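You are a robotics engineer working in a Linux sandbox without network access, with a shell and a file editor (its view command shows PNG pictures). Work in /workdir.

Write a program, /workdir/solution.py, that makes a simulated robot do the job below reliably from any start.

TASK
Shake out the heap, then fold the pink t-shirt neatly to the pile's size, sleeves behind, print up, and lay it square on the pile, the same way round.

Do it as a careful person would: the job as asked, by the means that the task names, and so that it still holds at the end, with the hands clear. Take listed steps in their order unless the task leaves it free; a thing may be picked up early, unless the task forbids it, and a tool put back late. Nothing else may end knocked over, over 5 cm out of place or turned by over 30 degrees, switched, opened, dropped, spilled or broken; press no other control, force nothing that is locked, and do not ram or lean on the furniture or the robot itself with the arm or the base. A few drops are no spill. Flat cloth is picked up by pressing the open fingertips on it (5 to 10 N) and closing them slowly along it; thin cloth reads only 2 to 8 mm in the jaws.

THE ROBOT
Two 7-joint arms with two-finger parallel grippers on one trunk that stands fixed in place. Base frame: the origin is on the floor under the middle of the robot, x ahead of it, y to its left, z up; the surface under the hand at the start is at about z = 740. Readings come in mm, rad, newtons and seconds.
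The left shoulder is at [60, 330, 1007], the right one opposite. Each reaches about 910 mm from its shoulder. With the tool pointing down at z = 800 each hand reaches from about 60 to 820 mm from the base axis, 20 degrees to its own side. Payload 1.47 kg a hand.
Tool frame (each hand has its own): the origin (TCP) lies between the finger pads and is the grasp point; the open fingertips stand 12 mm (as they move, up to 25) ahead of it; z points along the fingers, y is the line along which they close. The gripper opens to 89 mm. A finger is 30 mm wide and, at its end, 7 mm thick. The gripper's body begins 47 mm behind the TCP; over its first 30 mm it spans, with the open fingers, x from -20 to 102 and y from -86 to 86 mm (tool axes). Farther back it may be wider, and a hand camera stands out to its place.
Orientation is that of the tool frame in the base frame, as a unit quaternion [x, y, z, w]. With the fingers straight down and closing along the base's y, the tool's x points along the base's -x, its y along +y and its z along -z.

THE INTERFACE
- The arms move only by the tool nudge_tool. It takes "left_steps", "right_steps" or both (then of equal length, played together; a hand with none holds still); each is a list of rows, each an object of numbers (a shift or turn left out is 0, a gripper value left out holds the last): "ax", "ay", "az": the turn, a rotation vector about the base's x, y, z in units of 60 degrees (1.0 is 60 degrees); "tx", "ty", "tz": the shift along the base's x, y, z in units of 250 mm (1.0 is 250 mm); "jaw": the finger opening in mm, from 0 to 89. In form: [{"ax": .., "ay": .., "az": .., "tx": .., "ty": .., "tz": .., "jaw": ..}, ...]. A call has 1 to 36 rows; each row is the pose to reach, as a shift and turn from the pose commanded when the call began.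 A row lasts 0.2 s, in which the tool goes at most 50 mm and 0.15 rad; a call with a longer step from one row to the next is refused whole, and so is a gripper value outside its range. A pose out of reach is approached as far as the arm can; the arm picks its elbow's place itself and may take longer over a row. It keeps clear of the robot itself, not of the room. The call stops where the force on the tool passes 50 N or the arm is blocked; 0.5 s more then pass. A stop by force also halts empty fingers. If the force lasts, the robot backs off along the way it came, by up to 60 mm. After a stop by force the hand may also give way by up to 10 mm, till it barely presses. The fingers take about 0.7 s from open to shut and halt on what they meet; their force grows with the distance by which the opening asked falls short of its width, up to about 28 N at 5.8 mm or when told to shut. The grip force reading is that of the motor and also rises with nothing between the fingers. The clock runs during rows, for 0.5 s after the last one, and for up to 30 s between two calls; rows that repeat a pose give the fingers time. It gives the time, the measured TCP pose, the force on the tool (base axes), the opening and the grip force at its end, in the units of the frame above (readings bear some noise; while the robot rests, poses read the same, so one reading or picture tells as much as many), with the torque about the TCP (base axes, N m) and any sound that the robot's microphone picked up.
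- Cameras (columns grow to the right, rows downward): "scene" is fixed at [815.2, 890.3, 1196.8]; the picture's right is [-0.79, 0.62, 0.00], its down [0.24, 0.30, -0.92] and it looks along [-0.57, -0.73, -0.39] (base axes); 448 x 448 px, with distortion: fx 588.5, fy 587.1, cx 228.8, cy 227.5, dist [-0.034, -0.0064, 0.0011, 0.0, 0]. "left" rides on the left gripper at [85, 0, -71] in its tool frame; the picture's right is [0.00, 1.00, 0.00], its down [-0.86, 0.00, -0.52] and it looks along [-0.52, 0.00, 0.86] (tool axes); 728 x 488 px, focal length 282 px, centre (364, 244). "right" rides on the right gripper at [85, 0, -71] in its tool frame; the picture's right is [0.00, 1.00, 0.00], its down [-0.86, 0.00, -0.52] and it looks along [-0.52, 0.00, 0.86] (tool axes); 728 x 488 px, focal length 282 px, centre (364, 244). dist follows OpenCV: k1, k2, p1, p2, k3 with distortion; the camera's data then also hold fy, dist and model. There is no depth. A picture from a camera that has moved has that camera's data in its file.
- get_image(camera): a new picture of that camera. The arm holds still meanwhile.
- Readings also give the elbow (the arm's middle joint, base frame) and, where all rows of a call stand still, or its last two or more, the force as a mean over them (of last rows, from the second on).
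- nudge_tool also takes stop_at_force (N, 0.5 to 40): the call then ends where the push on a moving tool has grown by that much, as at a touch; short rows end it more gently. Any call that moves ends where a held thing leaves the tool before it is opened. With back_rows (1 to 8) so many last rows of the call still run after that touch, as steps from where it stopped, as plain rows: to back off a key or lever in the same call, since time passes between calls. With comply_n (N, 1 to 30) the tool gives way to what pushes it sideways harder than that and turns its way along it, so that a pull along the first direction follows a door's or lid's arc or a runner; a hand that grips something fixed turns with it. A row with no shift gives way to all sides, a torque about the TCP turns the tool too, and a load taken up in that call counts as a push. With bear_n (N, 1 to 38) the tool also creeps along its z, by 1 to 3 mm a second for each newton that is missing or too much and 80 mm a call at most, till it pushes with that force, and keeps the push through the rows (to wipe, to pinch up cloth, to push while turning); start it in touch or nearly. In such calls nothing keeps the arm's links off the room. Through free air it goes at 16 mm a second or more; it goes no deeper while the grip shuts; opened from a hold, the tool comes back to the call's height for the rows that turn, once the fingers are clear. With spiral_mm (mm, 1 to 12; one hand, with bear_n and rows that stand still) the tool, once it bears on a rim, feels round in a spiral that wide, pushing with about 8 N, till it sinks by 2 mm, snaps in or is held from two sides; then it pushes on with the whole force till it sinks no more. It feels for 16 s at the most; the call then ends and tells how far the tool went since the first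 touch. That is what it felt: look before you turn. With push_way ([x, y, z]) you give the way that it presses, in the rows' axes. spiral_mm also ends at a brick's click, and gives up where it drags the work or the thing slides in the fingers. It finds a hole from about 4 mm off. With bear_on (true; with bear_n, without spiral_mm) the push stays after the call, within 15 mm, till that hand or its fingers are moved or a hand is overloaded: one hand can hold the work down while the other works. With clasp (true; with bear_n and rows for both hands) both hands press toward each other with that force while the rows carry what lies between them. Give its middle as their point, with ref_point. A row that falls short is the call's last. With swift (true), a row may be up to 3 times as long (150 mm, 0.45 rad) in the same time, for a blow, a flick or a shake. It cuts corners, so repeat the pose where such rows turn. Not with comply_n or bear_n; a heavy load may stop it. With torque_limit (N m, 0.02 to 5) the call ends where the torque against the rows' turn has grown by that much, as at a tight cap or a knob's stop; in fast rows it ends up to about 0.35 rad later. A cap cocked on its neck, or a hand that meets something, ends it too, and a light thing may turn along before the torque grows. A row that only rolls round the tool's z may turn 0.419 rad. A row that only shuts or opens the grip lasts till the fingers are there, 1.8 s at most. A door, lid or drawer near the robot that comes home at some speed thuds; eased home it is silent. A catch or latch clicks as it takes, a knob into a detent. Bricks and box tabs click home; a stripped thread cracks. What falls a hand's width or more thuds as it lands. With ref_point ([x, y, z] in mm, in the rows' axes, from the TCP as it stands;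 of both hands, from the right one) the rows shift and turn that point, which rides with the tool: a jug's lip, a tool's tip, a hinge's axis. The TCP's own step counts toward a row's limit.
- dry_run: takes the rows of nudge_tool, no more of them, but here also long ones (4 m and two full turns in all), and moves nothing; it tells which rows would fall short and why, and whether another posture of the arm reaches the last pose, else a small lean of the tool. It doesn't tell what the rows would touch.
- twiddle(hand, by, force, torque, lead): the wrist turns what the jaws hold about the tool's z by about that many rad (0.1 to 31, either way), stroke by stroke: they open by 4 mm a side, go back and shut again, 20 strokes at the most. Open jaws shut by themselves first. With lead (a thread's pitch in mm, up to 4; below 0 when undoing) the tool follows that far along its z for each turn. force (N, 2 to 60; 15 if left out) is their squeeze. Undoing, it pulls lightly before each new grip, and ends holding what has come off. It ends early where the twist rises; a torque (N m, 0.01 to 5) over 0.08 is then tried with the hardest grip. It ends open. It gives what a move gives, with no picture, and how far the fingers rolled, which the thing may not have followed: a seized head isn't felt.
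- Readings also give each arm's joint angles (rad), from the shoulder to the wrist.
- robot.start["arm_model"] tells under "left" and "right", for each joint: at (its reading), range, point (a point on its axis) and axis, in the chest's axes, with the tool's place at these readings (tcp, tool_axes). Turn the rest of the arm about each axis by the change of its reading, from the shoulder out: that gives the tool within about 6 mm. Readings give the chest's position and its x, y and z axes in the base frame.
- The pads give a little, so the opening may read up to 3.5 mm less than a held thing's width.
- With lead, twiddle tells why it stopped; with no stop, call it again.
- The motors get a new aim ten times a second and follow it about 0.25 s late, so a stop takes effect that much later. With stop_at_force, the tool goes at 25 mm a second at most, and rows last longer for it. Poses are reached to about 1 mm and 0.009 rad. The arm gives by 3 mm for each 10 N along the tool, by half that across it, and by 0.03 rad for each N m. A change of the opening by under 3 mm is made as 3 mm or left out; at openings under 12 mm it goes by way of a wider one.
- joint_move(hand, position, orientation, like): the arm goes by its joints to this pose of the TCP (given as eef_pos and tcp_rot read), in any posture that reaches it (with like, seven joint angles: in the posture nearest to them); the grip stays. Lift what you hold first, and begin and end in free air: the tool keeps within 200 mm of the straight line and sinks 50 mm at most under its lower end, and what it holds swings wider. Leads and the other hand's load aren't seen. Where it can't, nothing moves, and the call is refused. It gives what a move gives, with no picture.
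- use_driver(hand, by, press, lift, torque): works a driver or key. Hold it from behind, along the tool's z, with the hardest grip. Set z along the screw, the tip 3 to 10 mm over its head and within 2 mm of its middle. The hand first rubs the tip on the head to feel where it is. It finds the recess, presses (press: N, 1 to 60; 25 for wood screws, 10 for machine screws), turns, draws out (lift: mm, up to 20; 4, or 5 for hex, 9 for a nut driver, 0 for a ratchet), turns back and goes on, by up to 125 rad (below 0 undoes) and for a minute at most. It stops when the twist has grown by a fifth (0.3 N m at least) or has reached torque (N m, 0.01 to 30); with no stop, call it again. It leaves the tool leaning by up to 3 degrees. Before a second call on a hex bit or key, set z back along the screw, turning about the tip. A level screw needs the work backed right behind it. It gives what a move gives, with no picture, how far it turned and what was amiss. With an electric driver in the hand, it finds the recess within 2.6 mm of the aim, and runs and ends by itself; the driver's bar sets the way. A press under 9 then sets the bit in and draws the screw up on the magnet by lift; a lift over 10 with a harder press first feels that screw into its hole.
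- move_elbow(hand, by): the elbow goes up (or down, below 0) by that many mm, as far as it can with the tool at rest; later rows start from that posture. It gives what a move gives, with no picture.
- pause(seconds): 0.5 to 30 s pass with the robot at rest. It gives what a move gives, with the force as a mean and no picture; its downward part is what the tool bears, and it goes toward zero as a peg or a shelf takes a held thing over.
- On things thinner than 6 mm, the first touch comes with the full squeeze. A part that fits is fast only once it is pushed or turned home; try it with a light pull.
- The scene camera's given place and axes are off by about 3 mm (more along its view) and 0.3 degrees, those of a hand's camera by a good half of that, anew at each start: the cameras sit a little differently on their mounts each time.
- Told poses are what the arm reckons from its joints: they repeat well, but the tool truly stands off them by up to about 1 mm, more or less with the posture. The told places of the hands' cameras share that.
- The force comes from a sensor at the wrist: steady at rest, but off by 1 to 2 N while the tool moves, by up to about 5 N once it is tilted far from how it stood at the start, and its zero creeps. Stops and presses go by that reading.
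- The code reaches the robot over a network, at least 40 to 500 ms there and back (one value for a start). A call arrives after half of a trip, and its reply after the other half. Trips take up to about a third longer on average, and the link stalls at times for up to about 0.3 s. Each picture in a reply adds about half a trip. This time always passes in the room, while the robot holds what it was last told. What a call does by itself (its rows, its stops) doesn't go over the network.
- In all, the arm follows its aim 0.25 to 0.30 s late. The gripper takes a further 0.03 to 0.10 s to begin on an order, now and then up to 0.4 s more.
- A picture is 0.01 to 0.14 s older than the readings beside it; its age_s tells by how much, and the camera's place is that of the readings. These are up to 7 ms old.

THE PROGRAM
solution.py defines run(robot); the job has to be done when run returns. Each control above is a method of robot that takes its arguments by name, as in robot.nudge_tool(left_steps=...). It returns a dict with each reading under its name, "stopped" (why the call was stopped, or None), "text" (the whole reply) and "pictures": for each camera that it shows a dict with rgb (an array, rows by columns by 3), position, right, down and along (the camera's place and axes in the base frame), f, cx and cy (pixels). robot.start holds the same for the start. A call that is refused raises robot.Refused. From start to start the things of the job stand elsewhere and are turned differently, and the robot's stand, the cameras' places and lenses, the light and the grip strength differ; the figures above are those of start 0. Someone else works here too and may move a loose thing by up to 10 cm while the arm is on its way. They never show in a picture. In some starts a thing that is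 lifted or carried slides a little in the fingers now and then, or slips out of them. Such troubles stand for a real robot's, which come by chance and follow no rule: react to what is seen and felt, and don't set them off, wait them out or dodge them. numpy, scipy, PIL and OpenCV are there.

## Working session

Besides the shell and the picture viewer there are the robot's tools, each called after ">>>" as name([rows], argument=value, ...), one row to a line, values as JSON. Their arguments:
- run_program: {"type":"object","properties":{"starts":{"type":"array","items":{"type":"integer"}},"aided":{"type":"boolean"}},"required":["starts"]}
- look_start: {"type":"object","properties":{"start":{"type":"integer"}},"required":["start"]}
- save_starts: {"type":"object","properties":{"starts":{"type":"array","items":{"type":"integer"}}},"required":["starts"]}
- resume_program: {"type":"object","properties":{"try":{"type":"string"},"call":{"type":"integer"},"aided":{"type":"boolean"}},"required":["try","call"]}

Start 0 reads:
time: 0.0
left_eef_pos: [349.2, 536.6, 1103.9]
left_tcp_rot: [0.001, 1.0, 0.0, 0.0]
left_wrist_force: [0.0, 0.0, 0.0]
left_torque: [0.0, 0.0, 0.0]
left_opening: 88.9
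left_grip_force: 0.0
left_joint angles: [-1.021, -0.431, 0.305, 2.044, 0.126, 1.511, 2.391]
left_elbow: [33.1, 256.0, 1293.9]
right_eef_pos: [459.1, 56.8, 1041.9]
right_tcp_rot: [0.0, 1.0, 0.0, 0.0]
right_wrist_force: [0.0, 0.0, 0.0]
right_torque: [0.0, 0.0, 0.0]
right_opening: 88.9
right_grip_force: 0.0
right_joint angles: [0.696, 0.271, 0.087, 1.485, -0.023, 1.386, -2.356]
right_elbow: [156.0, -243.7, 1275.2]
chest position: [0.0, -0.0, 1006.8]
chest axes: [[1.0, 0.0, 0.0], [0.0, 1.0, 0.0], [0.0, 0.0, 1.0]]
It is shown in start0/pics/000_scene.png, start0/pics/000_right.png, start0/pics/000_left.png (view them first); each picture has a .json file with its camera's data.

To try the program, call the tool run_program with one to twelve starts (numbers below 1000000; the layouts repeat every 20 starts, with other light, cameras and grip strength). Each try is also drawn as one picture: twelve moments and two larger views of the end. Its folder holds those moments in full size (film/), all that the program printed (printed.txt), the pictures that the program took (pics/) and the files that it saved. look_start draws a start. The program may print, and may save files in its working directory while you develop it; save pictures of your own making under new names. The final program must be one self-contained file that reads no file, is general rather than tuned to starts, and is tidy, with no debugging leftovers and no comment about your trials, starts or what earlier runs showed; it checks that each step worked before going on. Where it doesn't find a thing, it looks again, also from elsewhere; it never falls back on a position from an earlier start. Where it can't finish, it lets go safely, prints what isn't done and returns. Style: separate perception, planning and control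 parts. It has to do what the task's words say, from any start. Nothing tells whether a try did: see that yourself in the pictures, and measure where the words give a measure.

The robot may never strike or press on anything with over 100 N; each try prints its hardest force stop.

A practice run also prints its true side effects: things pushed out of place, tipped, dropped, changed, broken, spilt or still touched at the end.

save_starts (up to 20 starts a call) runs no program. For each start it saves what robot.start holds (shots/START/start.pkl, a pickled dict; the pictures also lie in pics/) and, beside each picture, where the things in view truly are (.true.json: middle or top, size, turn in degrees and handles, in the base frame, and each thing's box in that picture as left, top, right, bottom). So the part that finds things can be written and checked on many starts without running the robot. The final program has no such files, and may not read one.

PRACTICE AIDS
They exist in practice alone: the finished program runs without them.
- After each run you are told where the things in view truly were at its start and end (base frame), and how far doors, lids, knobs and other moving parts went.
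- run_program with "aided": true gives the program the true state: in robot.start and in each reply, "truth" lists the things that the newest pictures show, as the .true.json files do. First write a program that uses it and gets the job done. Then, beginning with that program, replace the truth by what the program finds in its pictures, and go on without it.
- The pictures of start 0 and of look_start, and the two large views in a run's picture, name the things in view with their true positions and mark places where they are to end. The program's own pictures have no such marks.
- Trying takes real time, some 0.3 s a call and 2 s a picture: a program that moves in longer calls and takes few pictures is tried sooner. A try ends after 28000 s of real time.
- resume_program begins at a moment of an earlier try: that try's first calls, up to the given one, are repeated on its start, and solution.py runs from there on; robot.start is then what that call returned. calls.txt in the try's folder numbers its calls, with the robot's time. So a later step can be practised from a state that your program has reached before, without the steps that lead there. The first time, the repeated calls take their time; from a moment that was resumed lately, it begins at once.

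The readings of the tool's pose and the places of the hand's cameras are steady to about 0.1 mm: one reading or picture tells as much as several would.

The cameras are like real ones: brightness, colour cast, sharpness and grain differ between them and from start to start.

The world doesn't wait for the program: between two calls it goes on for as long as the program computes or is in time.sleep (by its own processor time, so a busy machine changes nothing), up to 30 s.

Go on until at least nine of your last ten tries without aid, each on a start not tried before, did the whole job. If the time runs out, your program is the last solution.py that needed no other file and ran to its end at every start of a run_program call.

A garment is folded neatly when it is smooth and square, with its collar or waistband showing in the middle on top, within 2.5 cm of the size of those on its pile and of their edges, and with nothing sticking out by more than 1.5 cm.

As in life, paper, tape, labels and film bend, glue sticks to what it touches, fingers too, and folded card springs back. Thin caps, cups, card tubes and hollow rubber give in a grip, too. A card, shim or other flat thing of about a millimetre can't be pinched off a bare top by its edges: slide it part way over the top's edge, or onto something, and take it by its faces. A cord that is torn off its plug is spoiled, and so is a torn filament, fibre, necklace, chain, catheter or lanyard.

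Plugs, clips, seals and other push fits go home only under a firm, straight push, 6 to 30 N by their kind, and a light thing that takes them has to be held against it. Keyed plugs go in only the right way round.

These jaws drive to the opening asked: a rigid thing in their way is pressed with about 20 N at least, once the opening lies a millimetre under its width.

```bash
cd /workdir; ls -laR . | head -50; cat start0/pics/*.json; nproc; free -g; python3 -c "import numpy, scipy, cv2, PIL; print(numpy.__version__, scipy.__version__, cv2.__version__, PIL.__version__)"; python3 --version
```

```text
.:
total 16
drwxr-xr-x  4 agent agent 4096 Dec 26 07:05 .
drwxr-xr-x 22 root  root  4096 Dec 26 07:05 ..
drwxr-xr-x  2 agent agent 4096 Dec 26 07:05 pics
drwxr-xr-x  3 agent agent 4096 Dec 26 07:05 start0

./pics:
total 8
drwxr-xr-x 2 agent agent 4096 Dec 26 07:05 .
drwxr-xr-x 4 agent agent 4096 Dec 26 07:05 ..

./start0:
total 12
drwxr-xr-x 3 agent agent 4096 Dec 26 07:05 .
drwxr-xr-x 4 agent agent 4096 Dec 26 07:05 ..
drwxr-xr-x 2 agent agent 4096 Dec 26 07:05 pics

./start0/pics:
total 1260
drwxr-xr-x 2 agent agent   4096 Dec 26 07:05 .
drwxr-xr-x 3 agent agent   4096 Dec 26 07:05 ..
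-rw-r--r-- 1 agent agent    194 Jan  1  1970 000_left.json
-rw-r--r-- 1 agent agent 513858 Jan  1  1970 000_left.png
-rw-r--r-- 1 agent agent    192 Jan  1  1970 000_right.json
-rw-r--r-- 1 agent agent 444869 Jan  1  1970 000_right.png
-rw-r--r-- 1 agent agent    271 Jan  1  1970 000_scene.json
-rw-r--r-- 1 agent agent 306298 Jan  1  1970 000_scene.png
{"position": [264.5, 537.9, 1174.5], "right": [0.0023, 1.0, 0.0008], "down": [0.8558, -0.0024, 0.5173], "along": [0.5173, -0.0005, -0.8558], "f": 282.2, "cx": 364.0, "cy": 244.0, "age_s": 0.137}{"position": [374.6, 56.2, 1111.7], "right": [-0.0004, 1.0, 0.0004], "down": [0.8557, 0.0001, 0.5176], "along": [0.5176, 0.0005, -0.8557], "f": 282.2, "cx": 364.0, "cy": 244.0, "age_s": 0.134}{"position": [815.2, 890.3, 1196.8], "right": [-0.7875, 0.6164, 0.0], "down": [0.2376, 0.3036, -0.9227], "along": [-0.5687, -0.7266, -0.3856], "f": 588.5, "cx": 228.8, "cy": 227.5, "fy": 587.1, "dist": [-0.034, -0.0064, 0.0011, 0.0, 0], "model": "radial", "age_s": 0.118}2
               total        used        free      shared  buff/cache   available
Mem:               3           0           3           0           0           3
Swap:              0           0           0
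2.3.5 1.16.1 4.12.0 12.3.0
Python 3.13.15
```

View /workdir/start0/pics/000_scene.png

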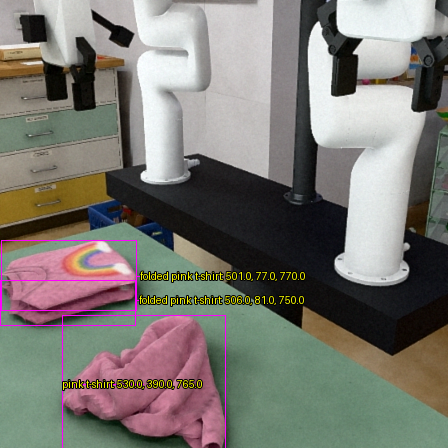

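View /workdir/start0/pics/000_right.png

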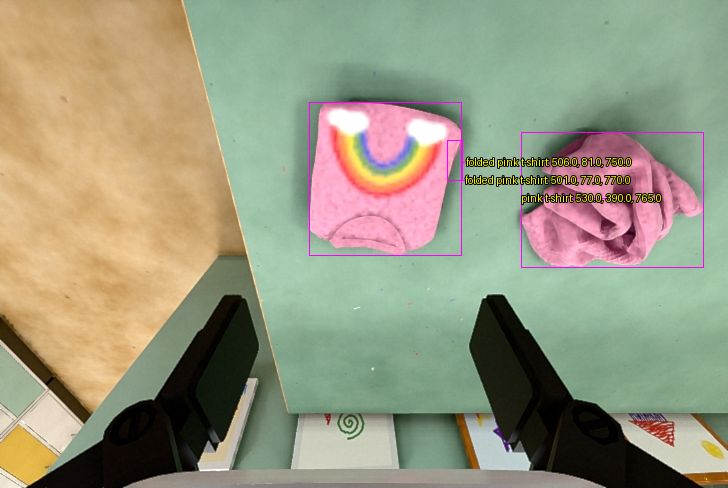

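View /workdir/start0/pics/000_left.png

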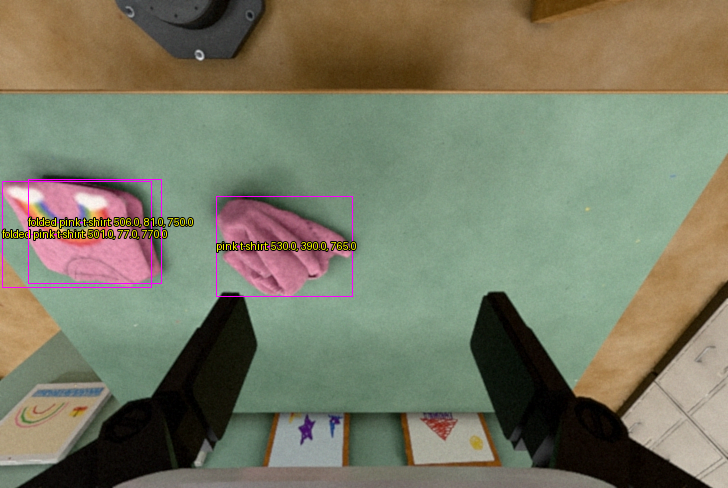

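>>> save_starts(starts=[0,1,2,3,4,5,6,7,8,9,10,11,12,13,14,15,16,17,18,19])

```text
shots/0: start.pkl, pics/000_scene.true.json, pics/000_right.true.json, pics/000_left.true.json
shots/1: start.pkl, pics/000_scene.true.json, pics/000_right.true.json, pics/000_left.true.json
shots/2: start.pkl, pics/000_scene.true.json, pics/000_right.true.json, pics/000_left.true.json
shots/3: start.pkl, pics/000_scene.true.json, pics/000_right.true.json, pics/000_left.true.json
shots/4: start.pkl, pics/000_scene.true.json, pics/000_right.true.json, pics/000_left.true.json
shots/5: start.pkl, pics/000_scene.true.json, pics/000_right.true.json, pics/000_left.true.json
shots/6: start.pkl, pics/000_scene.true.json, pics/000_right.true.json, pics/000_left.true.json
shots/7: start.pkl, pics/000_scene.true.json, pics/000_right.true.json, pics/000_left.true.json
shots/8: start.pkl, pics/000_scene.true.json, pics/000_right.true.json, pics/000_left.true.json
shots/9: start.pkl, pics/000_scene.true.json, pics/000_right.true.json, pics/000_left.true.json
shots/10: start.pkl, pics/000_scene.true.json, pics/000_right.true.json, pics/000_left.true.json
shots/11: start.pkl, pics/000_scene.true.json, pics/000_right.true.json, pics/000_left.true.json
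shots/12: start.pkl, pics/000_scene.true.json, pics/000_right.true.json, pics/000_left.true.json
shots/13: start.pkl, pics/000_scene.true.json, pics/000_right.true.json, pics/000_left.true.json
shots/14: start.pkl, pics/000_scene.true.json, pics/000_right.true.json, pics/000_left.true.json
shots/15: start.pkl, pics/000_scene.true.json, pics/000_right.true.json, pics/000_left.true.json
shots/16: start.pkl, pics/000_scene.true.json, pics/000_right.true.json, pics/000_left.true.json
shots/17: start.pkl, pics/000_scene.true.json, pics/000_right.true.json, pics/000_left.true.json
shots/18: start.pkl, pics/000_scene.true.json, pics/000_right.true.json, pics/000_left.true.json
shots/19: start.pkl, pics/000_scene.true.json, pics/000_right.true.json, pics/000_left.true.json
```

```bash
cd /workdir; ls shots/0 shots/0/pics; cat shots/0/pics/000_right.true.json; echo; python3 -c "
import pickle
s=pickle.load(open('shots/0/start.pkl','rb'))
for k,v in s.items():
    if k=='pictures':
        for c,p in v.items(): print(c,{a:(b if a!='rgb' else b.shape) for a,b in p.items()})
    else: print(k,':',v)
"
python3 - <<'E'
import pickle,json,numpy as np,cv2
for i in range(20):
    s=pickle.load(open(f'shots/{i}/start.pkl','rb'))
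    print(i,s['left_eef_pos'],s['right_eef_pos'],s['pictures']['scene']['position'],s['pictures']['scene']['rgb'].shape,s['pictures']['left']['rgb'].shape,s['pictures']['left']['f'], s.get('chest position'))
    T={}
    for c in ('scene','left','right'):
        t=json.load(open(f'shots/{i}/pics/000_{c}.true.json'))
        for o in (t if isinstance(t,list) else t['things']):
            o={k:v for k,v in o.items() if 'box' not in k}
            T[json.dumps(o)]=1
    for k in T: print('    ',k)
E
```

```text
shots/0:
pics
start.pkl

shots/0/pics:
000_left.json
000_left.png
000_left.true.json
000_right.json
000_right.png
000_right.true.json
000_scene.json
000_scene.png
000_scene.true.json
{"time_s": 0.0, "things": [{"name": "pink t-shirt", "centre": [530.0, 390.0, 765.0], "corners": [[433.0, 341.0, 761.0], [556.0, 283.0, 745.0], [629.0, 353.0, 747.0], [529.0, 517.0, 753.0]], "top_z": 817.0, "own_corners": [[517.0, 361.0, 741.0], [546.0, 286.0, 741.0], [504.0, 313.0, 745.0], [540.0, 450.0, 748.0]], "lies_open": 0.25, "neck": [452.0, 316.0, 742.0], "box": [521, 132, 703, 267]}, {"name": "folded pink t-shirt", "centre": [501.0, 77.0, 770.0], "size": [180.0, 199.0, 20.0], "yaw": -98.0, "tilt": 0, "foot_top_z": [760.0, 781.0], "box": [309, 102, 461, 255]}, {"name": "folded pink t-shirt", "centre": [506.0, 81.0, 750.0], "size": [180.0, 199.0, 20.0], "yaw": -101.0, "tilt": 0, "foot_top_z": [737.0, 762.0], "box": [447, 140, 462, 180]}]}
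stopped : None
text : time: 0.0
left_eef_pos: [349.2, 536.6, 1103.9]
left_tcp_rot: [0.001, 1.0, 0.0, 0.0]
left_wrist_force: [0.0, 0.0, 0.0]
left_torque: [0.0, 0.0, 0.0]
left_opening: 88.9
left_grip_force: 0.0
left_joint angles: [-1.021, -0.431, 0.305, 2.044, 0.126, 1.511, 2.391]
left_elbow: [33.1, 256.0, 1293.9]
right_eef_pos: [459.1, 56.8, 1041.9]
right_tcp_rot: [0.0, 1.0, 0.0, 0.0]
right_wrist_force: [0.0, 0.0, 0.0]
right_torque: [0.0, 0.0, 0.0]
right_opening: 88.9
right_grip_force: 0.0
right_joint angles: [0.696, 0.271, 0.087, 1.485, -0.023, 1.386, -2.356]
right_elbow: [156.0, -243.7, 1275.2]
chest position: [0.0, -0.0, 1006.8]
chest axes: [[1.0, 0.0, 0.0], [0.0, 1.0, 0.0], [0.0, 0.0, 1.0]]
time : 0.0
left_eef_pos : [349.2, 536.6, 1103.9]
left_tcp_rot : [0.001, 1.0, 0.0, 0.0]
left_wrist_force : [0.0, 0.0, 0.0]
left_torque : [0.0, 0.0, 0.0]
left_opening : 88.9
left_grip_force : 0.0
left_joint angles : [-1.021, -0.431, 0.305, 2.044, 0.126, 1.511, 2.391]
left_elbow : [33.1, 256.0, 1293.9]
right_eef_pos : [459.1, 56.8, 1041.9]
right_tcp_rot : [0.0, 1.0, 0.0, 0.0]
right_wrist_force : [0.0, 0.0, 0.0]
right_torque : [0.0, 0.0, 0.0]
right_opening : 88.9
right_grip_force : 0.0
right_joint angles : [0.696, 0.271, 0.087, 1.485, -0.023, 1.386, -2.356]
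right_elbow : [156.0, -243.7, 1275.2]
chest position : [0.0, -0.0, 1006.8]
chest axes : [[1.0, 0.0, 0.0], [0.0, 1.0, 0.0], [0.0, 0.0, 1.0]]
scene {'position': array([ 815.2,  890.3, 1196.8]), 'right': array([-0.7875,  0.6164,  0.    ]), 'down': array([ 0.2376,  0.3036, -0.9227]), 'along': array([-0.5687, -0.7266, -0.3856]), 'f': 588.5, 'cx': 228.8, 'cy': 227.5, 'fy': 587.1, 'dist': array([-0.034 , -0.0064,  0.0011,  0.    ,  0.    ]), 'model': 'radial', 'age_s': 0.118, 'rgb': (448, 448, 3)}
right {'position': array([ 374.6,   56.2, 1111.7]), 'right': array([-4.e-04,  1.e+00,  4.e-04]), 'down': array([8.557e-01, 1.000e-04, 5.176e-01]), 'along': array([ 5.176e-01,  5.000e-04, -8.557e-01]), 'f': 282.2, 'cx': 364.0, 'cy': 244.0, 'age_s': 0.134, 'rgb': (488, 728, 3)}
left {'position': array([ 264.5,  537.9, 1174.5]), 'right': array([2.3e-03, 1.0e+00, 8.0e-04]), 'down': array([ 0.8558, -0.0024,  0.5173]), 'along': array([ 5.173e-01, -5.000e-04, -8.558e-01]), 'f': 282.2, 'cx': 364.0, 'cy': 244.0, 'age_s': 0.137, 'rgb': (488, 728, 3)}
arm_model : {'left': {'at': [-1.02102, -0.43092, 0.30631, 2.04308, 0.12566, 1.51198, 2.39075], 'range': [[-3.05433, 3.05433], [-2.02458, 2.05949], [-3.05433, 3.05433], [-0.05236, 3.15905], [-3.05433, 3.05433], [-1.65806, 3.10669], [-3.05433, 3.05433]], 'point': [[60.0, 330.0, 0.0], [60.0, 330.0, 0.0], [-3.9, 225.7, 266.2], [33.3, 256.2, 287.1], [293.8, 484.8, 343.7], [293.8, 484.8, 343.7], [349.4, 536.6, 246.8]], 'axis': [[0.0, 0.0, -1.0], [-0.8526, 0.5225, 0.0], [0.2182, 0.3561, -0.9086], [-0.6698, 0.7318, 0.1259], [-0.7313, -0.6795, 0.0588], [-0.6807, 0.7326, 0.0008], [0.0005, -0.0006, 1.0]], 'slides': [False, False, False, False, False, False, False], 'tcp': [349.3, 536.7, 97.0], 'tool_axes': [[-1.0, 0.0022, 0.0005], [0.0022, 1.0, 0.0006], [-0.0005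, 0.0006, -1.0]]}, 'right': {'at': [0.69691, 0.27105, 0.08674, 1.48545, -0.02339, 1.38579, -2.35707], 'range': [[-3.05433, 3.05433], [-2.02458, 2.05949], [-3.05433, 3.05433], [-0.05236, 3.15905], [-3.05433, 3.05433], [-1.65806, 3.10669], [-3.05433, 3.05433]], 'point': [[60.0, -330.0, 0.0], [60.0, -330.0, 0.0], [120.2, -279.6, 282.3], [155.9, -243.8, 268.3], [405.4, 2.9, 281.6], [405.4, 2.9, 281.6], [459.2, 56.6, 184.6]], 'axis': [[0.0, 0.0, 1.0], [-0.6419, 0.7668, 0.0], [0.2054, 0.1719, 0.9635], [-0.7035, 0.7103, 0.0232], [0.6954, 0.6947, -0.1836], [-0.7067, 0.7075, 0.0002], [0.0001, 0.0003, -1.0]], 'slides': [False, False, False, False, False, False, False], 'tcp': [459.2, 56.7, 34.8], 'tool_axes': [[-1.0, -0.0003, -0.0001], [-0.0003, 1.0, 0.0003], [0.0001, 0.0003, -1.0]]}}
0 [349.2, 536.6, 1103.9] [459.1, 56.8, 1041.9] [ 815.2  890.3 1196.8] (448, 448, 3) (488, 728, 3) 282.2 [0.0, -0.0, 1006.8]
     {"name": "pink t-shirt", "centre": [530.0, 390.0, 765.0], "corners": [[433.0, 341.0, 761.0], [556.0, 283.0, 745.0], [629.0, 353.0, 747.0], [529.0, 517.0, 753.0]], "top_z": 817.0, "own_corners": [[517.0, 361.0, 741.0], [546.0, 286.0, 741.0], [504.0, 313.0, 745.0], [540.0, 450.0, 748.0]], "lies_open": 0.25, "neck": [452.0, 316.0, 742.0]}
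     {"name": "folded pink t-shirt", "centre": [501.0, 77.0, 770.0], "size": [180.0, 199.0, 20.0], "yaw": -98.0, "tilt": 0, "foot_top_z": [760.0, 781.0]}
     {"name": "folded pink t-shirt", "centre": [506.0, 81.0, 750.0], "size": [180.0, 199.0, 20.0], "yaw": -101.0, "tilt": 0, "foot_top_z": [737.0, 762.0]}
1 [426.4, 478.4, 1022.1] [462.9, 10.3, 1025.8] [ 838.   781.4 1109.2] (448, 448, 3) (488, 728, 3) 282.2 [0.1, -0.0, 1006.8]
     {"name": "pink t-shirt", "centre": [517.0, 373.0, 765.0], "corners": [[435.0, 439.0, 747.0], [476.0, 252.0, 753.0], [624.0, 387.0, 761.0], [527.0, 482.0, 745.0]], "top_z": 817.0, "own_corners": [[538.0, 396.0, 741.0], [536.0, 476.0, 741.0], [567.0, 437.0, 745.0], [488.0, 319.0, 748.0]], "lies_open": 0.25, "neck": [615.0, 417.0, 742.0]}
     {"name": "folded pink t-shirt", "centre": [455.0, 70.0, 770.0], "size": [180.0, 199.0, 20.0], "yaw": -81.0, "tilt": 0, "foot_top_z": [760.0, 781.0]}
     {"name": "folded pink t-shirt", "centre": [459.0, 79.0, 750.0], "size": [180.0, 199.0, 20.0], "yaw": -84.0, "tilt": 0, "foot_top_z": [737.0, 762.0]}
2 [401.4, 499.4, 1055.2] [390.1, 31.9, 1074.0] [ 900.6  769.2 1163.7] (448, 448, 3) (488, 728, 3) 282.2 [0.1, -0.0, 1007.0]
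     {"name": "pink t-shirt", "centre": [536.0, 381.0, 765.0], "corners": [[459.0, 302.0, 745.0], [557.0, 277.0, 747.0], [644.0, 449.0, 753.0], [444.0, 438.0, 761.0]], "top_z": 817.0, "own_corners": [[505.0, 377.0, 741.0], [456.0, 313.0, 741.0], [457.0, 362.0, 745.0], [592.0, 404.0, 748.0]], "lies_open": 0.25, "neck": [432.0, 409.0, 742.0]}
     {"name": "folded pink t-shirt", "centre": [429.0, 29.0, 770.0], "size": [180.0, 199.0, 20.0], "yaw": -95.0, "tilt": 0, "foot_top_z": [760.0, 781.0]}
     {"name": "folded pink t-shirt", "centre": [434.0, 34.0, 750.0], "size": [180.0, 199.0, 20.0], "yaw": -98.0, "tilt": 0, "foot_top_z": [737.0, 762.0]}
3 [363.4, 463.2, 1089.8] [389.1, 41.7, 1102.9] [ 698.4  862.6 1191. ] (448, 448, 3) (488, 728, 3) 282.2 [-0.0, -0.1, 1007.1]
     {"name": "pink t-shirt", "centre": [516.0, 376.0, 763.0], "corners": [[396.0, 344.0, 754.0], [528.0, 263.0, 762.0], [610.0, 328.0, 742.0], [524.0, 496.0, 745.0]], "top_z": 799.0, "own_corners": [[427.0, 393.0, 742.0], [468.0, 311.0, 755.0], [533.0, 274.0, 750.0], [524.0, 483.0, 741.0]], "lies_open": 0.24, "neck": [601.0, 303.0, 753.0]}
     {"name": "folded pink t-shirt", "centre": [509.0, 62.0, 770.0], "size": [180.0, 199.0, 20.0], "yaw": -84.0, "tilt": 0, "foot_top_z": [760.0, 781.0]}
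     {"name": "folded pink t-shirt", "centre": [515.0, 70.0, 750.0], "size": [180.0, 199.0, 20.0], "yaw": -87.0, "tilt": 0, "foot_top_z": [737.0, 762.0]}
4 [388.3, 489.2, 1053.5] [462.5, 19.9, 1037.9] [ 983.2 -159.2 1091.7] (448, 448, 3) (488, 728, 3) 282.2 [-0.0, 0.1, 1007.0]
     {"name": "pink t-shirt", "centre": [520.0, 390.0, 765.0], "corners": [[411.0, 457.0, 753.0], [509.0, 282.0, 761.0], [624.0, 355.0, 745.0], [603.0, 454.0, 747.0]], "top_z": 817.0, "own_corners": [[537.0, 364.0, 741.0], [616.0, 348.0, 741.0], [571.0, 327.0, 745.0], [474.0, 430.0, 748.0]], "lies_open": 0.25, "neck": [540.0, 284.0, 742.0]}
     {"name": "folded pink t-shirt", "centre": [450.0, 31.0, 770.0], "size": [180.0, 199.0, 20.0], "yaw": -73.0, "tilt": 0, "foot_top_z": [760.0, 781.0]}
     {"name": "folded pink t-shirt", "centre": [453.0, 41.0, 750.0], "size": [180.0, 199.0, 20.0], "yaw": -76.0, "tilt": 0, "foot_top_z": [737.0, 762.0]}
5 [352.9, 548.6, 1103.7] [462.8, 3.4, 1084.3] [ 913.  -316.3 1053.1] (448, 448, 3) (488, 728, 3) 282.2 [-0.0, -0.1, 1006.9]
     {"name": "pink t-shirt", "centre": [530.0, 370.0, 765.0], "corners": [[428.0, 413.0, 745.0], [441.0, 312.0, 747.0], [633.0, 294.0, 753.0], [549.0, 477.0, 761.0]], "top_z": 817.0, "own_corners": [[514.0, 397.0, 741.0], [437.0, 419.0, 741.0], [483.0, 437.0, 745.0], [572.0, 327.0, 748.0]], "lies_open": 0.24, "neck": [517.0, 477.0, 742.0]}
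     {"name": "folded pink t-shirt", "centre": [458.0, 93.0, 770.0], "size": [180.0, 199.0, 20.0], "yaw": -94.0, "tilt": 0, "foot_top_z": [760.0, 781.0]}
     {"name": "folded pink t-shirt", "centre": [464.0, 97.0, 750.0], "size": [180.0, 199.0, 20.0], "yaw": -96.0, "tilt": 0, "foot_top_z": [737.0, 762.0]}
6 [370.8, 428.2, 1098.9] [461.8, 32.9, 1043.9] [1029.5  471.1 1219.2] (448, 448, 3) (488, 728, 3) 282.2 [-0.0, -0.1, 1007.0]
     {"name": "pink t-shirt", "centre": [525.0, 390.0, 763.0], "corners": [[418.0, 428.0, 762.0], [423.0, 335.0, 752.0], [630.0, 330.0, 745.0], [559.0, 503.0, 744.0]], "top_z": 799.0, "own_corners": [[579.0, 463.0, 742.0], [487.0, 461.0, 755.0], [426.0, 419.0, 750.0], [618.0, 336.0, 741.0]], "lies_open": 0.24, "neck": [423.0, 345.0, 753.0]}
     {"name": "folded pink t-shirt", "centre": [496.0, 95.0, 770.0], "size": [180.0, 199.0, 20.0], "yaw": -107.0, "tilt": 0, "foot_top_z": [760.0, 781.0]}
     {"name": "folded pink t-shirt", "centre": [500.0, 97.0, 750.0], "size": [180.0, 199.0, 20.0], "yaw": -110.0, "tilt": 0, "foot_top_z": [737.0, 762.0]}
7 [412.8, 490.3, 1019.7] [462.7, 10.5, 1010.1] [ 855.3  778.8 1098.6] (448, 448, 3) (488, 728, 3) 282.2 [0.1, 0.0, 1007.0]
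     {"name": "pink t-shirt", "centre": [515.0, 385.0, 765.0], "corners": [[387.0, 378.0, 753.0], [568.0, 290.0, 761.0], [620.0, 416.0, 745.0], [547.0, 486.0, 747.0]], "top_z": 817.0, "own_corners": [[544.0, 373.0, 741.0], [618.0, 405.0, 741.0], [593.0, 363.0, 745.0], [455.0, 392.0, 748.0]], "lies_open": 0.25, "neck": [593.0, 310.0, 742.0]}
     {"name": "folded pink t-shirt", "centre": [445.0, 41.0, 770.0], "size": [180.0, 199.0, 20.0], "yaw": -88.0, "tilt": 0, "foot_top_z": [760.0, 781.0]}
     {"name": "folded pink t-shirt", "centre": [451.0, 46.0, 750.0], "size": [180.0, 199.0, 20.0], "yaw": -90.0, "tilt": 0, "foot_top_z": [737.0, 762.0]}
8 [371.1, 473.0, 1034.0] [386.3, 62.3, 1061.5] [1090.2  313.9 1158.2] (448, 448, 3) (488, 728, 3) 282.2 [0.0, -0.0, 1006.9]
     {"name": "pink t-shirt", "centre": [535.0, 382.0, 763.0], "corners": [[460.0, 455.0, 742.0], [491.0, 269.0, 745.0], [658.0, 376.0, 754.0], [557.0, 493.0, 762.0]], "top_z": 799.0, "own_corners": [[615.0, 338.0, 742.0], [600.0, 429.0, 755.0], [550.0, 484.0, 750.0], [495.0, 282.0, 741.0]], "lies_open": 0.24, "neck": [475.0, 476.0, 753.0]}
     {"name": "folded pink t-shirt", "centre": [447.0, 12.0, 770.0], "size": [180.0, 199.0, 20.0], "yaw": -80.0, "tilt": 0, "foot_top_z": [760.0, 781.0]}
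     {"name": "folded pink t-shirt", "centre": [451.0, 22.0, 750.0], "size": [180.0, 199.0, 20.0], "yaw": -82.0, "tilt": 0, "foot_top_z": [737.0, 762.0]}
9 [388.8, 509.3, 1102.6] [521.8, 18.3, 1013.2] [ 876.5  832.7 1100.9] (448, 448, 3) (488, 728, 3) 282.2 [0.0, -0.1, 1006.9]
     {"name": "pink t-shirt", "centre": [518.0, 388.0, 765.0], "corners": [[399.0, 436.0, 753.0], [526.0, 280.0, 761.0], [627.0, 372.0, 745.0], [589.0, 467.0, 747.0]], "top_z": 817.0, "own_corners": [[540.0, 366.0, 741.0], [620.0, 364.0, 741.0], [580.0, 335.0, 745.0], [466.0, 420.0, 748.0]], "lies_open": 0.25, "neck": [557.0, 288.0, 742.0]}
     {"name": "folded pink t-shirt", "centre": [450.0, 79.0, 770.0], "size": [180.0, 199.0, 20.0], "yaw": -111.0, "tilt": 0, "foot_top_z": [760.0, 781.0]}
     {"name": "folded pink t-shirt", "centre": [453.0, 81.0, 750.0], "size": [180.0, 199.0, 20.0], "yaw": -114.0, "tilt": 0, "foot_top_z": [737.0, 762.0]}
10 [380.4, 515.7, 1075.0] [461.5, 31.3, 1001.9] [1050.1  581.3 1183.9] (448, 448, 3) (488, 728, 3) 282.2 [-0.1, 0.1, 1007.0]
     {"name": "pink t-shirt", "centre": [533.0, 374.0, 763.0], "corners": [[421.0, 329.0, 745.0], [614.0, 280.0, 754.0], [629.0, 434.0, 762.0], [534.0, 479.0, 742.0]], "top_z": 799.0, "own_corners": [[556.0, 286.0, 742.0], [612.0, 360.0, 755.0], [617.0, 433.0, 750.0], [433.0, 334.0, 741.0]], "lies_open": 0.24, "neck": [560.0, 482.0, 753.0]}
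     {"name": "folded pink t-shirt", "centre": [438.0, 47.0, 770.0], "size": [180.0, 199.0, 20.0], "yaw": -102.0, "tilt": 0, "foot_top_z": [760.0, 781.0]}
     {"name": "folded pink t-shirt", "centre": [443.0, 50.0, 750.0], "size": [180.0, 199.0, 20.0], "yaw": -105.0, "tilt": 0, "foot_top_z": [737.0, 762.0]}
11 [419.9, 484.4, 1043.1] [389.9, 43.3, 1073.1] [ 756.7 -343.1 1107.3] (448, 448, 3) (488, 728, 3) 282.2 [-0.0, -0.2, 1007.0]
     {"name": "pink t-shirt", "centre": [533.0, 373.0, 765.0], "corners": [[423.0, 374.0, 745.0], [473.0, 285.0, 747.0], [657.0, 341.0, 753.0], [510.0, 478.0, 761.0]], "top_z": 817.0, "own_corners": [[508.0, 392.0, 741.0], [429.0, 383.0, 741.0], [465.0, 417.0, 745.0], [589.0, 348.0, 748.0]], "lies_open": 0.25, "neck": [481.0, 467.0, 742.0]}
     {"name": "folded pink t-shirt", "centre": [453.0, 11.0, 770.0], "size": [180.0, 199.0, 20.0], "yaw": -83.0, "tilt": 0, "foot_top_z": [760.0, 781.0]}
     {"name": "folded pink t-shirt", "centre": [458.0, 20.0, 750.0], "size": [180.0, 199.0, 20.0], "yaw": -85.0, "tilt": 0, "foot_top_z": [737.0, 762.0]}
12 [351.3, 536.2, 1101.0] [506.5, 16.0, 1055.6] [-224.7  661.5 1070. ] (448, 448, 3) (488, 728, 3) 282.2 [-0.3, -0.0, 1007.0]
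     {"name": "pink t-shirt", "centre": [524.0, 390.0, 763.0], "corners": [[416.0, 422.0, 762.0], [426.0, 330.0, 752.0], [632.0, 336.0, 745.0], [553.0, 504.0, 744.0]], "top_z": 799.0, "own_corners": [[575.0, 465.0, 742.0], [483.0, 459.0, 755.0], [424.0, 414.0, 750.0], [620.0, 341.0, 741.0]], "lies_open": 0.24, "neck": [425.0, 339.0, 753.0]}
     {"name": "folded pink t-shirt", "centre": [490.0, 40.0, 770.0], "size": [180.0, 199.0, 20.0], "yaw": -81.0, "tilt": 0, "foot_top_z": [760.0, 781.0]}
     {"name": "folded pink t-shirt", "centre": [495.0, 50.0, 750.0], "size": [180.0, 199.0, 20.0], "yaw": -84.0, "tilt": 0, "foot_top_z": [737.0, 762.0]}
13 [394.6, 504.7, 1079.8] [456.9, 73.2, 1018.6] [ 993.1  -62.7 1167.5] (448, 448, 3) (488, 728, 3) 282.2 [0.1, -0.2, 1007.2]
     {"name": "pink t-shirt", "centre": [518.0, 389.0, 765.0], "corners": [[403.0, 444.0, 753.0], [520.0, 281.0, 761.0], [626.0, 366.0, 745.0], [594.0, 463.0, 747.0]], "top_z": 817.0, "own_corners": [[539.0, 365.0, 741.0], [619.0, 358.0, 741.0], [577.0, 332.0, 745.0], [469.0, 424.0, 748.0]], "lies_open": 0.25, "neck": [551.0, 286.0, 742.0]}
     {"name": "folded pink t-shirt", "centre": [524.0, 71.0, 770.0], "size": [180.0, 199.0, 20.0], "yaw": -109.0, "tilt": 0, "foot_top_z": [760.0, 781.0]}
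     {"name": "folded pink t-shirt", "centre": [527.0, 74.0, 750.0], "size": [180.0, 199.0, 20.0], "yaw": -112.0, "tilt": 0, "foot_top_z": [737.0, 762.0]}
14 [347.1, 512.2, 1084.0] [459.8, 51.1, 1008.0] [1095.4  140.1 1209.4] (448, 448, 3) (488, 728, 3) 282.2 [0.1, 0.1, 1007.0]
     {"name": "pink t-shirt", "centre": [529.0, 371.0, 763.0], "corners": [[409.0, 387.0, 745.0], [552.0, 249.0, 754.0], [642.0, 375.0, 762.0], [583.0, 461.0, 742.0]], "top_z": 799.0, "own_corners": [[505.0, 283.0, 742.0], [590.0, 318.0, 755.0], [631.0, 380.0, 750.0], [423.0, 386.0, 741.0]], "lies_open": 0.24, "neck": [607.0, 451.0, 753.0]}
     {"name": "folded pink t-shirt", "centre": [497.0, 39.0, 770.0], "size": [180.0, 199.0, 20.0], "yaw": -102.0, "tilt": 0, "foot_top_z": [760.0, 781.0]}
     {"name": "folded pink t-shirt", "centre": [501.0, 42.0, 750.0], "size": [180.0, 199.0, 20.0], "yaw": -105.0, "tilt": 0, "foot_top_z": [737.0, 762.0]}
15 [449.7, 491.9, 993.8] [508.1, 29.2, 1002.9] [ 985.9 -102.4 1144.9] (448, 448, 3) (488, 728, 3) 282.2 [0.1, -0.0, 1007.1]
     {"name": "pink t-shirt", "centre": [516.0, 384.0, 763.0], "corners": [[411.0, 451.0, 754.0], [441.0, 299.0, 762.0], [544.0, 283.0, 742.0], [610.0, 459.0, 745.0]], "top_z": 799.0, "own_corners": [[468.0, 461.0, 742.0], [435.0, 375.0, 755.0], [452.0, 303.0, 750.0], [600.0, 450.0, 741.0]], "lies_open": 0.24, "neck": [520.0, 272.0, 753.0]}
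     {"name": "folded pink t-shirt", "centre": [498.0, 53.0, 770.0], "size": [180.0, 199.0, 20.0], "yaw": -86.0, "tilt": 0, "foot_top_z": [760.0, 781.0]}
     {"name": "folded pink t-shirt", "centre": [504.0, 58.0, 750.0], "size": [180.0, 199.0, 20.0], "yaw": -89.0, "tilt": 0, "foot_top_z": [737.0, 762.0]}
16 [425.3, 479.6, 1050.8] [390.1, 37.3, 1065.4] [1316.4 -190.1 1253.8] (448, 448, 3) (488, 728, 3) 282.2 [-0.1, -0.0, 1007.0]
     {"name": "pink t-shirt", "centre": [516.0, 377.0, 763.0], "corners": [[392.0, 365.0, 754.0], [510.0, 264.0, 762.0], [601.0, 316.0, 742.0], [542.0, 495.0, 745.0]], "top_z": 799.0, "own_corners": [[430.0, 408.0, 742.0], [458.0, 321.0, 755.0], [516.0, 274.0, 750.0], [540.0, 482.0, 741.0]], "lies_open": 0.24, "neck": [588.0, 293.0, 753.0]}
     {"name": "folded pink t-shirt", "centre": [456.0, 22.0, 770.0], "size": [180.0, 199.0, 20.0], "yaw": -72.0, "tilt": 0, "foot_top_z": [760.0, 781.0]}
     {"name": "folded pink t-shirt", "centre": [459.0, 32.0, 750.0], "size": [180.0, 199.0, 20.0], "yaw": -74.0, "tilt": 0, "foot_top_z": [737.0, 762.0]}
17 [362.9, 489.8, 1080.5] [500.1, 17.9, 1059.7] [1093.5   43.  1150.7] (448, 448, 3) (488, 728, 3) 282.2 [-0.0, -0.1, 1006.9]
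     {"name": "pink t-shirt", "centre": [523.0, 391.0, 765.0], "corners": [[481.0, 291.0, 761.0], [612.0, 327.0, 745.0], [622.0, 428.0, 747.0], [439.0, 487.0, 753.0]], "top_z": 817.0, "own_corners": [[532.0, 361.0, 741.0], [602.0, 322.0, 741.0], [553.0, 315.0, 745.0], [491.0, 442.0, 748.0]], "lies_open": 0.25, "neck": [511.0, 283.0, 742.0]}
     {"name": "folded pink t-shirt", "centre": [441.0, 23.0, 770.0], "size": [180.0, 199.0, 20.0], "yaw": -106.0, "tilt": 0, "foot_top_z": [760.0, 781.0]}
     {"name": "folded pink t-shirt", "centre": [445.0, 26.0, 750.0], "size": [180.0, 199.0, 20.0], "yaw": -108.0, "tilt": 0, "foot_top_z": [737.0, 762.0]}
18 [424.5, 500.0, 1049.9] [453.9, 91.1, 1048.3] [1031.2   54.5 1161.4] (448, 448, 3) (488, 728, 3) 282.2 [-0.1, -0.1, 1007.1]
     {"name": "pink t-shirt", "centre": [533.0, 388.0, 765.0], "corners": [[426.0, 372.0, 761.0], [525.0, 278.0, 745.0], [616.0, 322.0, 747.0], [572.0, 509.0, 753.0]], "top_z": 817.0, "own_corners": [[512.0, 364.0, 741.0], [516.0, 284.0, 741.0], [484.0, 322.0, 745.0], [561.0, 441.0, 748.0]], "lies_open": 0.25, "neck": [435.0, 342.0, 742.0]}
     {"name": "folded pink t-shirt", "centre": [419.0, 81.0, 770.0], "size": [180.0, 199.0, 20.0], "yaw": -90.0, "tilt": 0, "foot_top_z": [760.0, 781.0]}
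     {"name": "folded pink t-shirt", "centre": [425.0, 86.0, 750.0], "size": [180.0, 199.0, 20.0], "yaw": -92.0, "tilt": 0, "foot_top_z": [737.0, 762.0]}
19 [443.9, 462.3, 1022.7] [457.2, 72.0, 1035.8] [1045.1  316.8 1197.7] (448, 448, 3) (488, 728, 3) 282.2 [0.2, -0.1, 1007.1]
     {"name": "pink t-shirt", "centre": [514.0, 380.0, 765.0], "corners": [[403.0, 317.0, 753.0], [603.0, 319.0, 761.0], [594.0, 455.0, 745.0], [497.0, 485.0, 747.0]], "top_z": 817.0, "own_corners": [[545.0, 383.0, 741.0], [597.0, 444.0, 741.0], [594.0, 395.0, 745.0], [457.0, 359.0, 748.0]], "lies_open": 0.24, "neck": [617.0, 347.0, 742.0]}
     {"name": "folded pink t-shirt", "centre": [517.0, 80.0, 770.0], "size": [180.0, 199.0, 20.0], "yaw": -126.0, "tilt": 0, "foot_top_z": [760.0, 781.0]}
     {"name": "folded pink t-shirt", "centre": [518.0, 84.0, 750.0], "size": [180.0, 199.0, 20.0], "yaw": -129.0, "tilt": 0, "foot_top_z": [737.0, 762.0]}
```

```bash
cd /workdir; mkdir -p dev view; python3 - <<'E'
import pickle,json,numpy as np,cv2
for c,sz in (('scene',(300,300)),('left',(364,244)),('right',(364,244))):
    ims=[]
    for i in range(20):
        s=pickle.load(open(f'shots/{i}/start.pkl','rb'))
        im=cv2.resize(s['pictures'][c]['rgb'][:,:,::-1],sz,interpolation=cv2.INTER_AREA).copy()
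        cv2.putText(im,str(i),(5,20),0,0.7,(0,255,255),2)
        ims.append(im)
    n=5 if c=='scene' else 4
    cv2.imwrite(f'view/all_{c}.png',np.vstack([np.hstack(ims[r*n:(r+1)*n]) for r in range(20//n)]))
E
```

```text
(no output)
```

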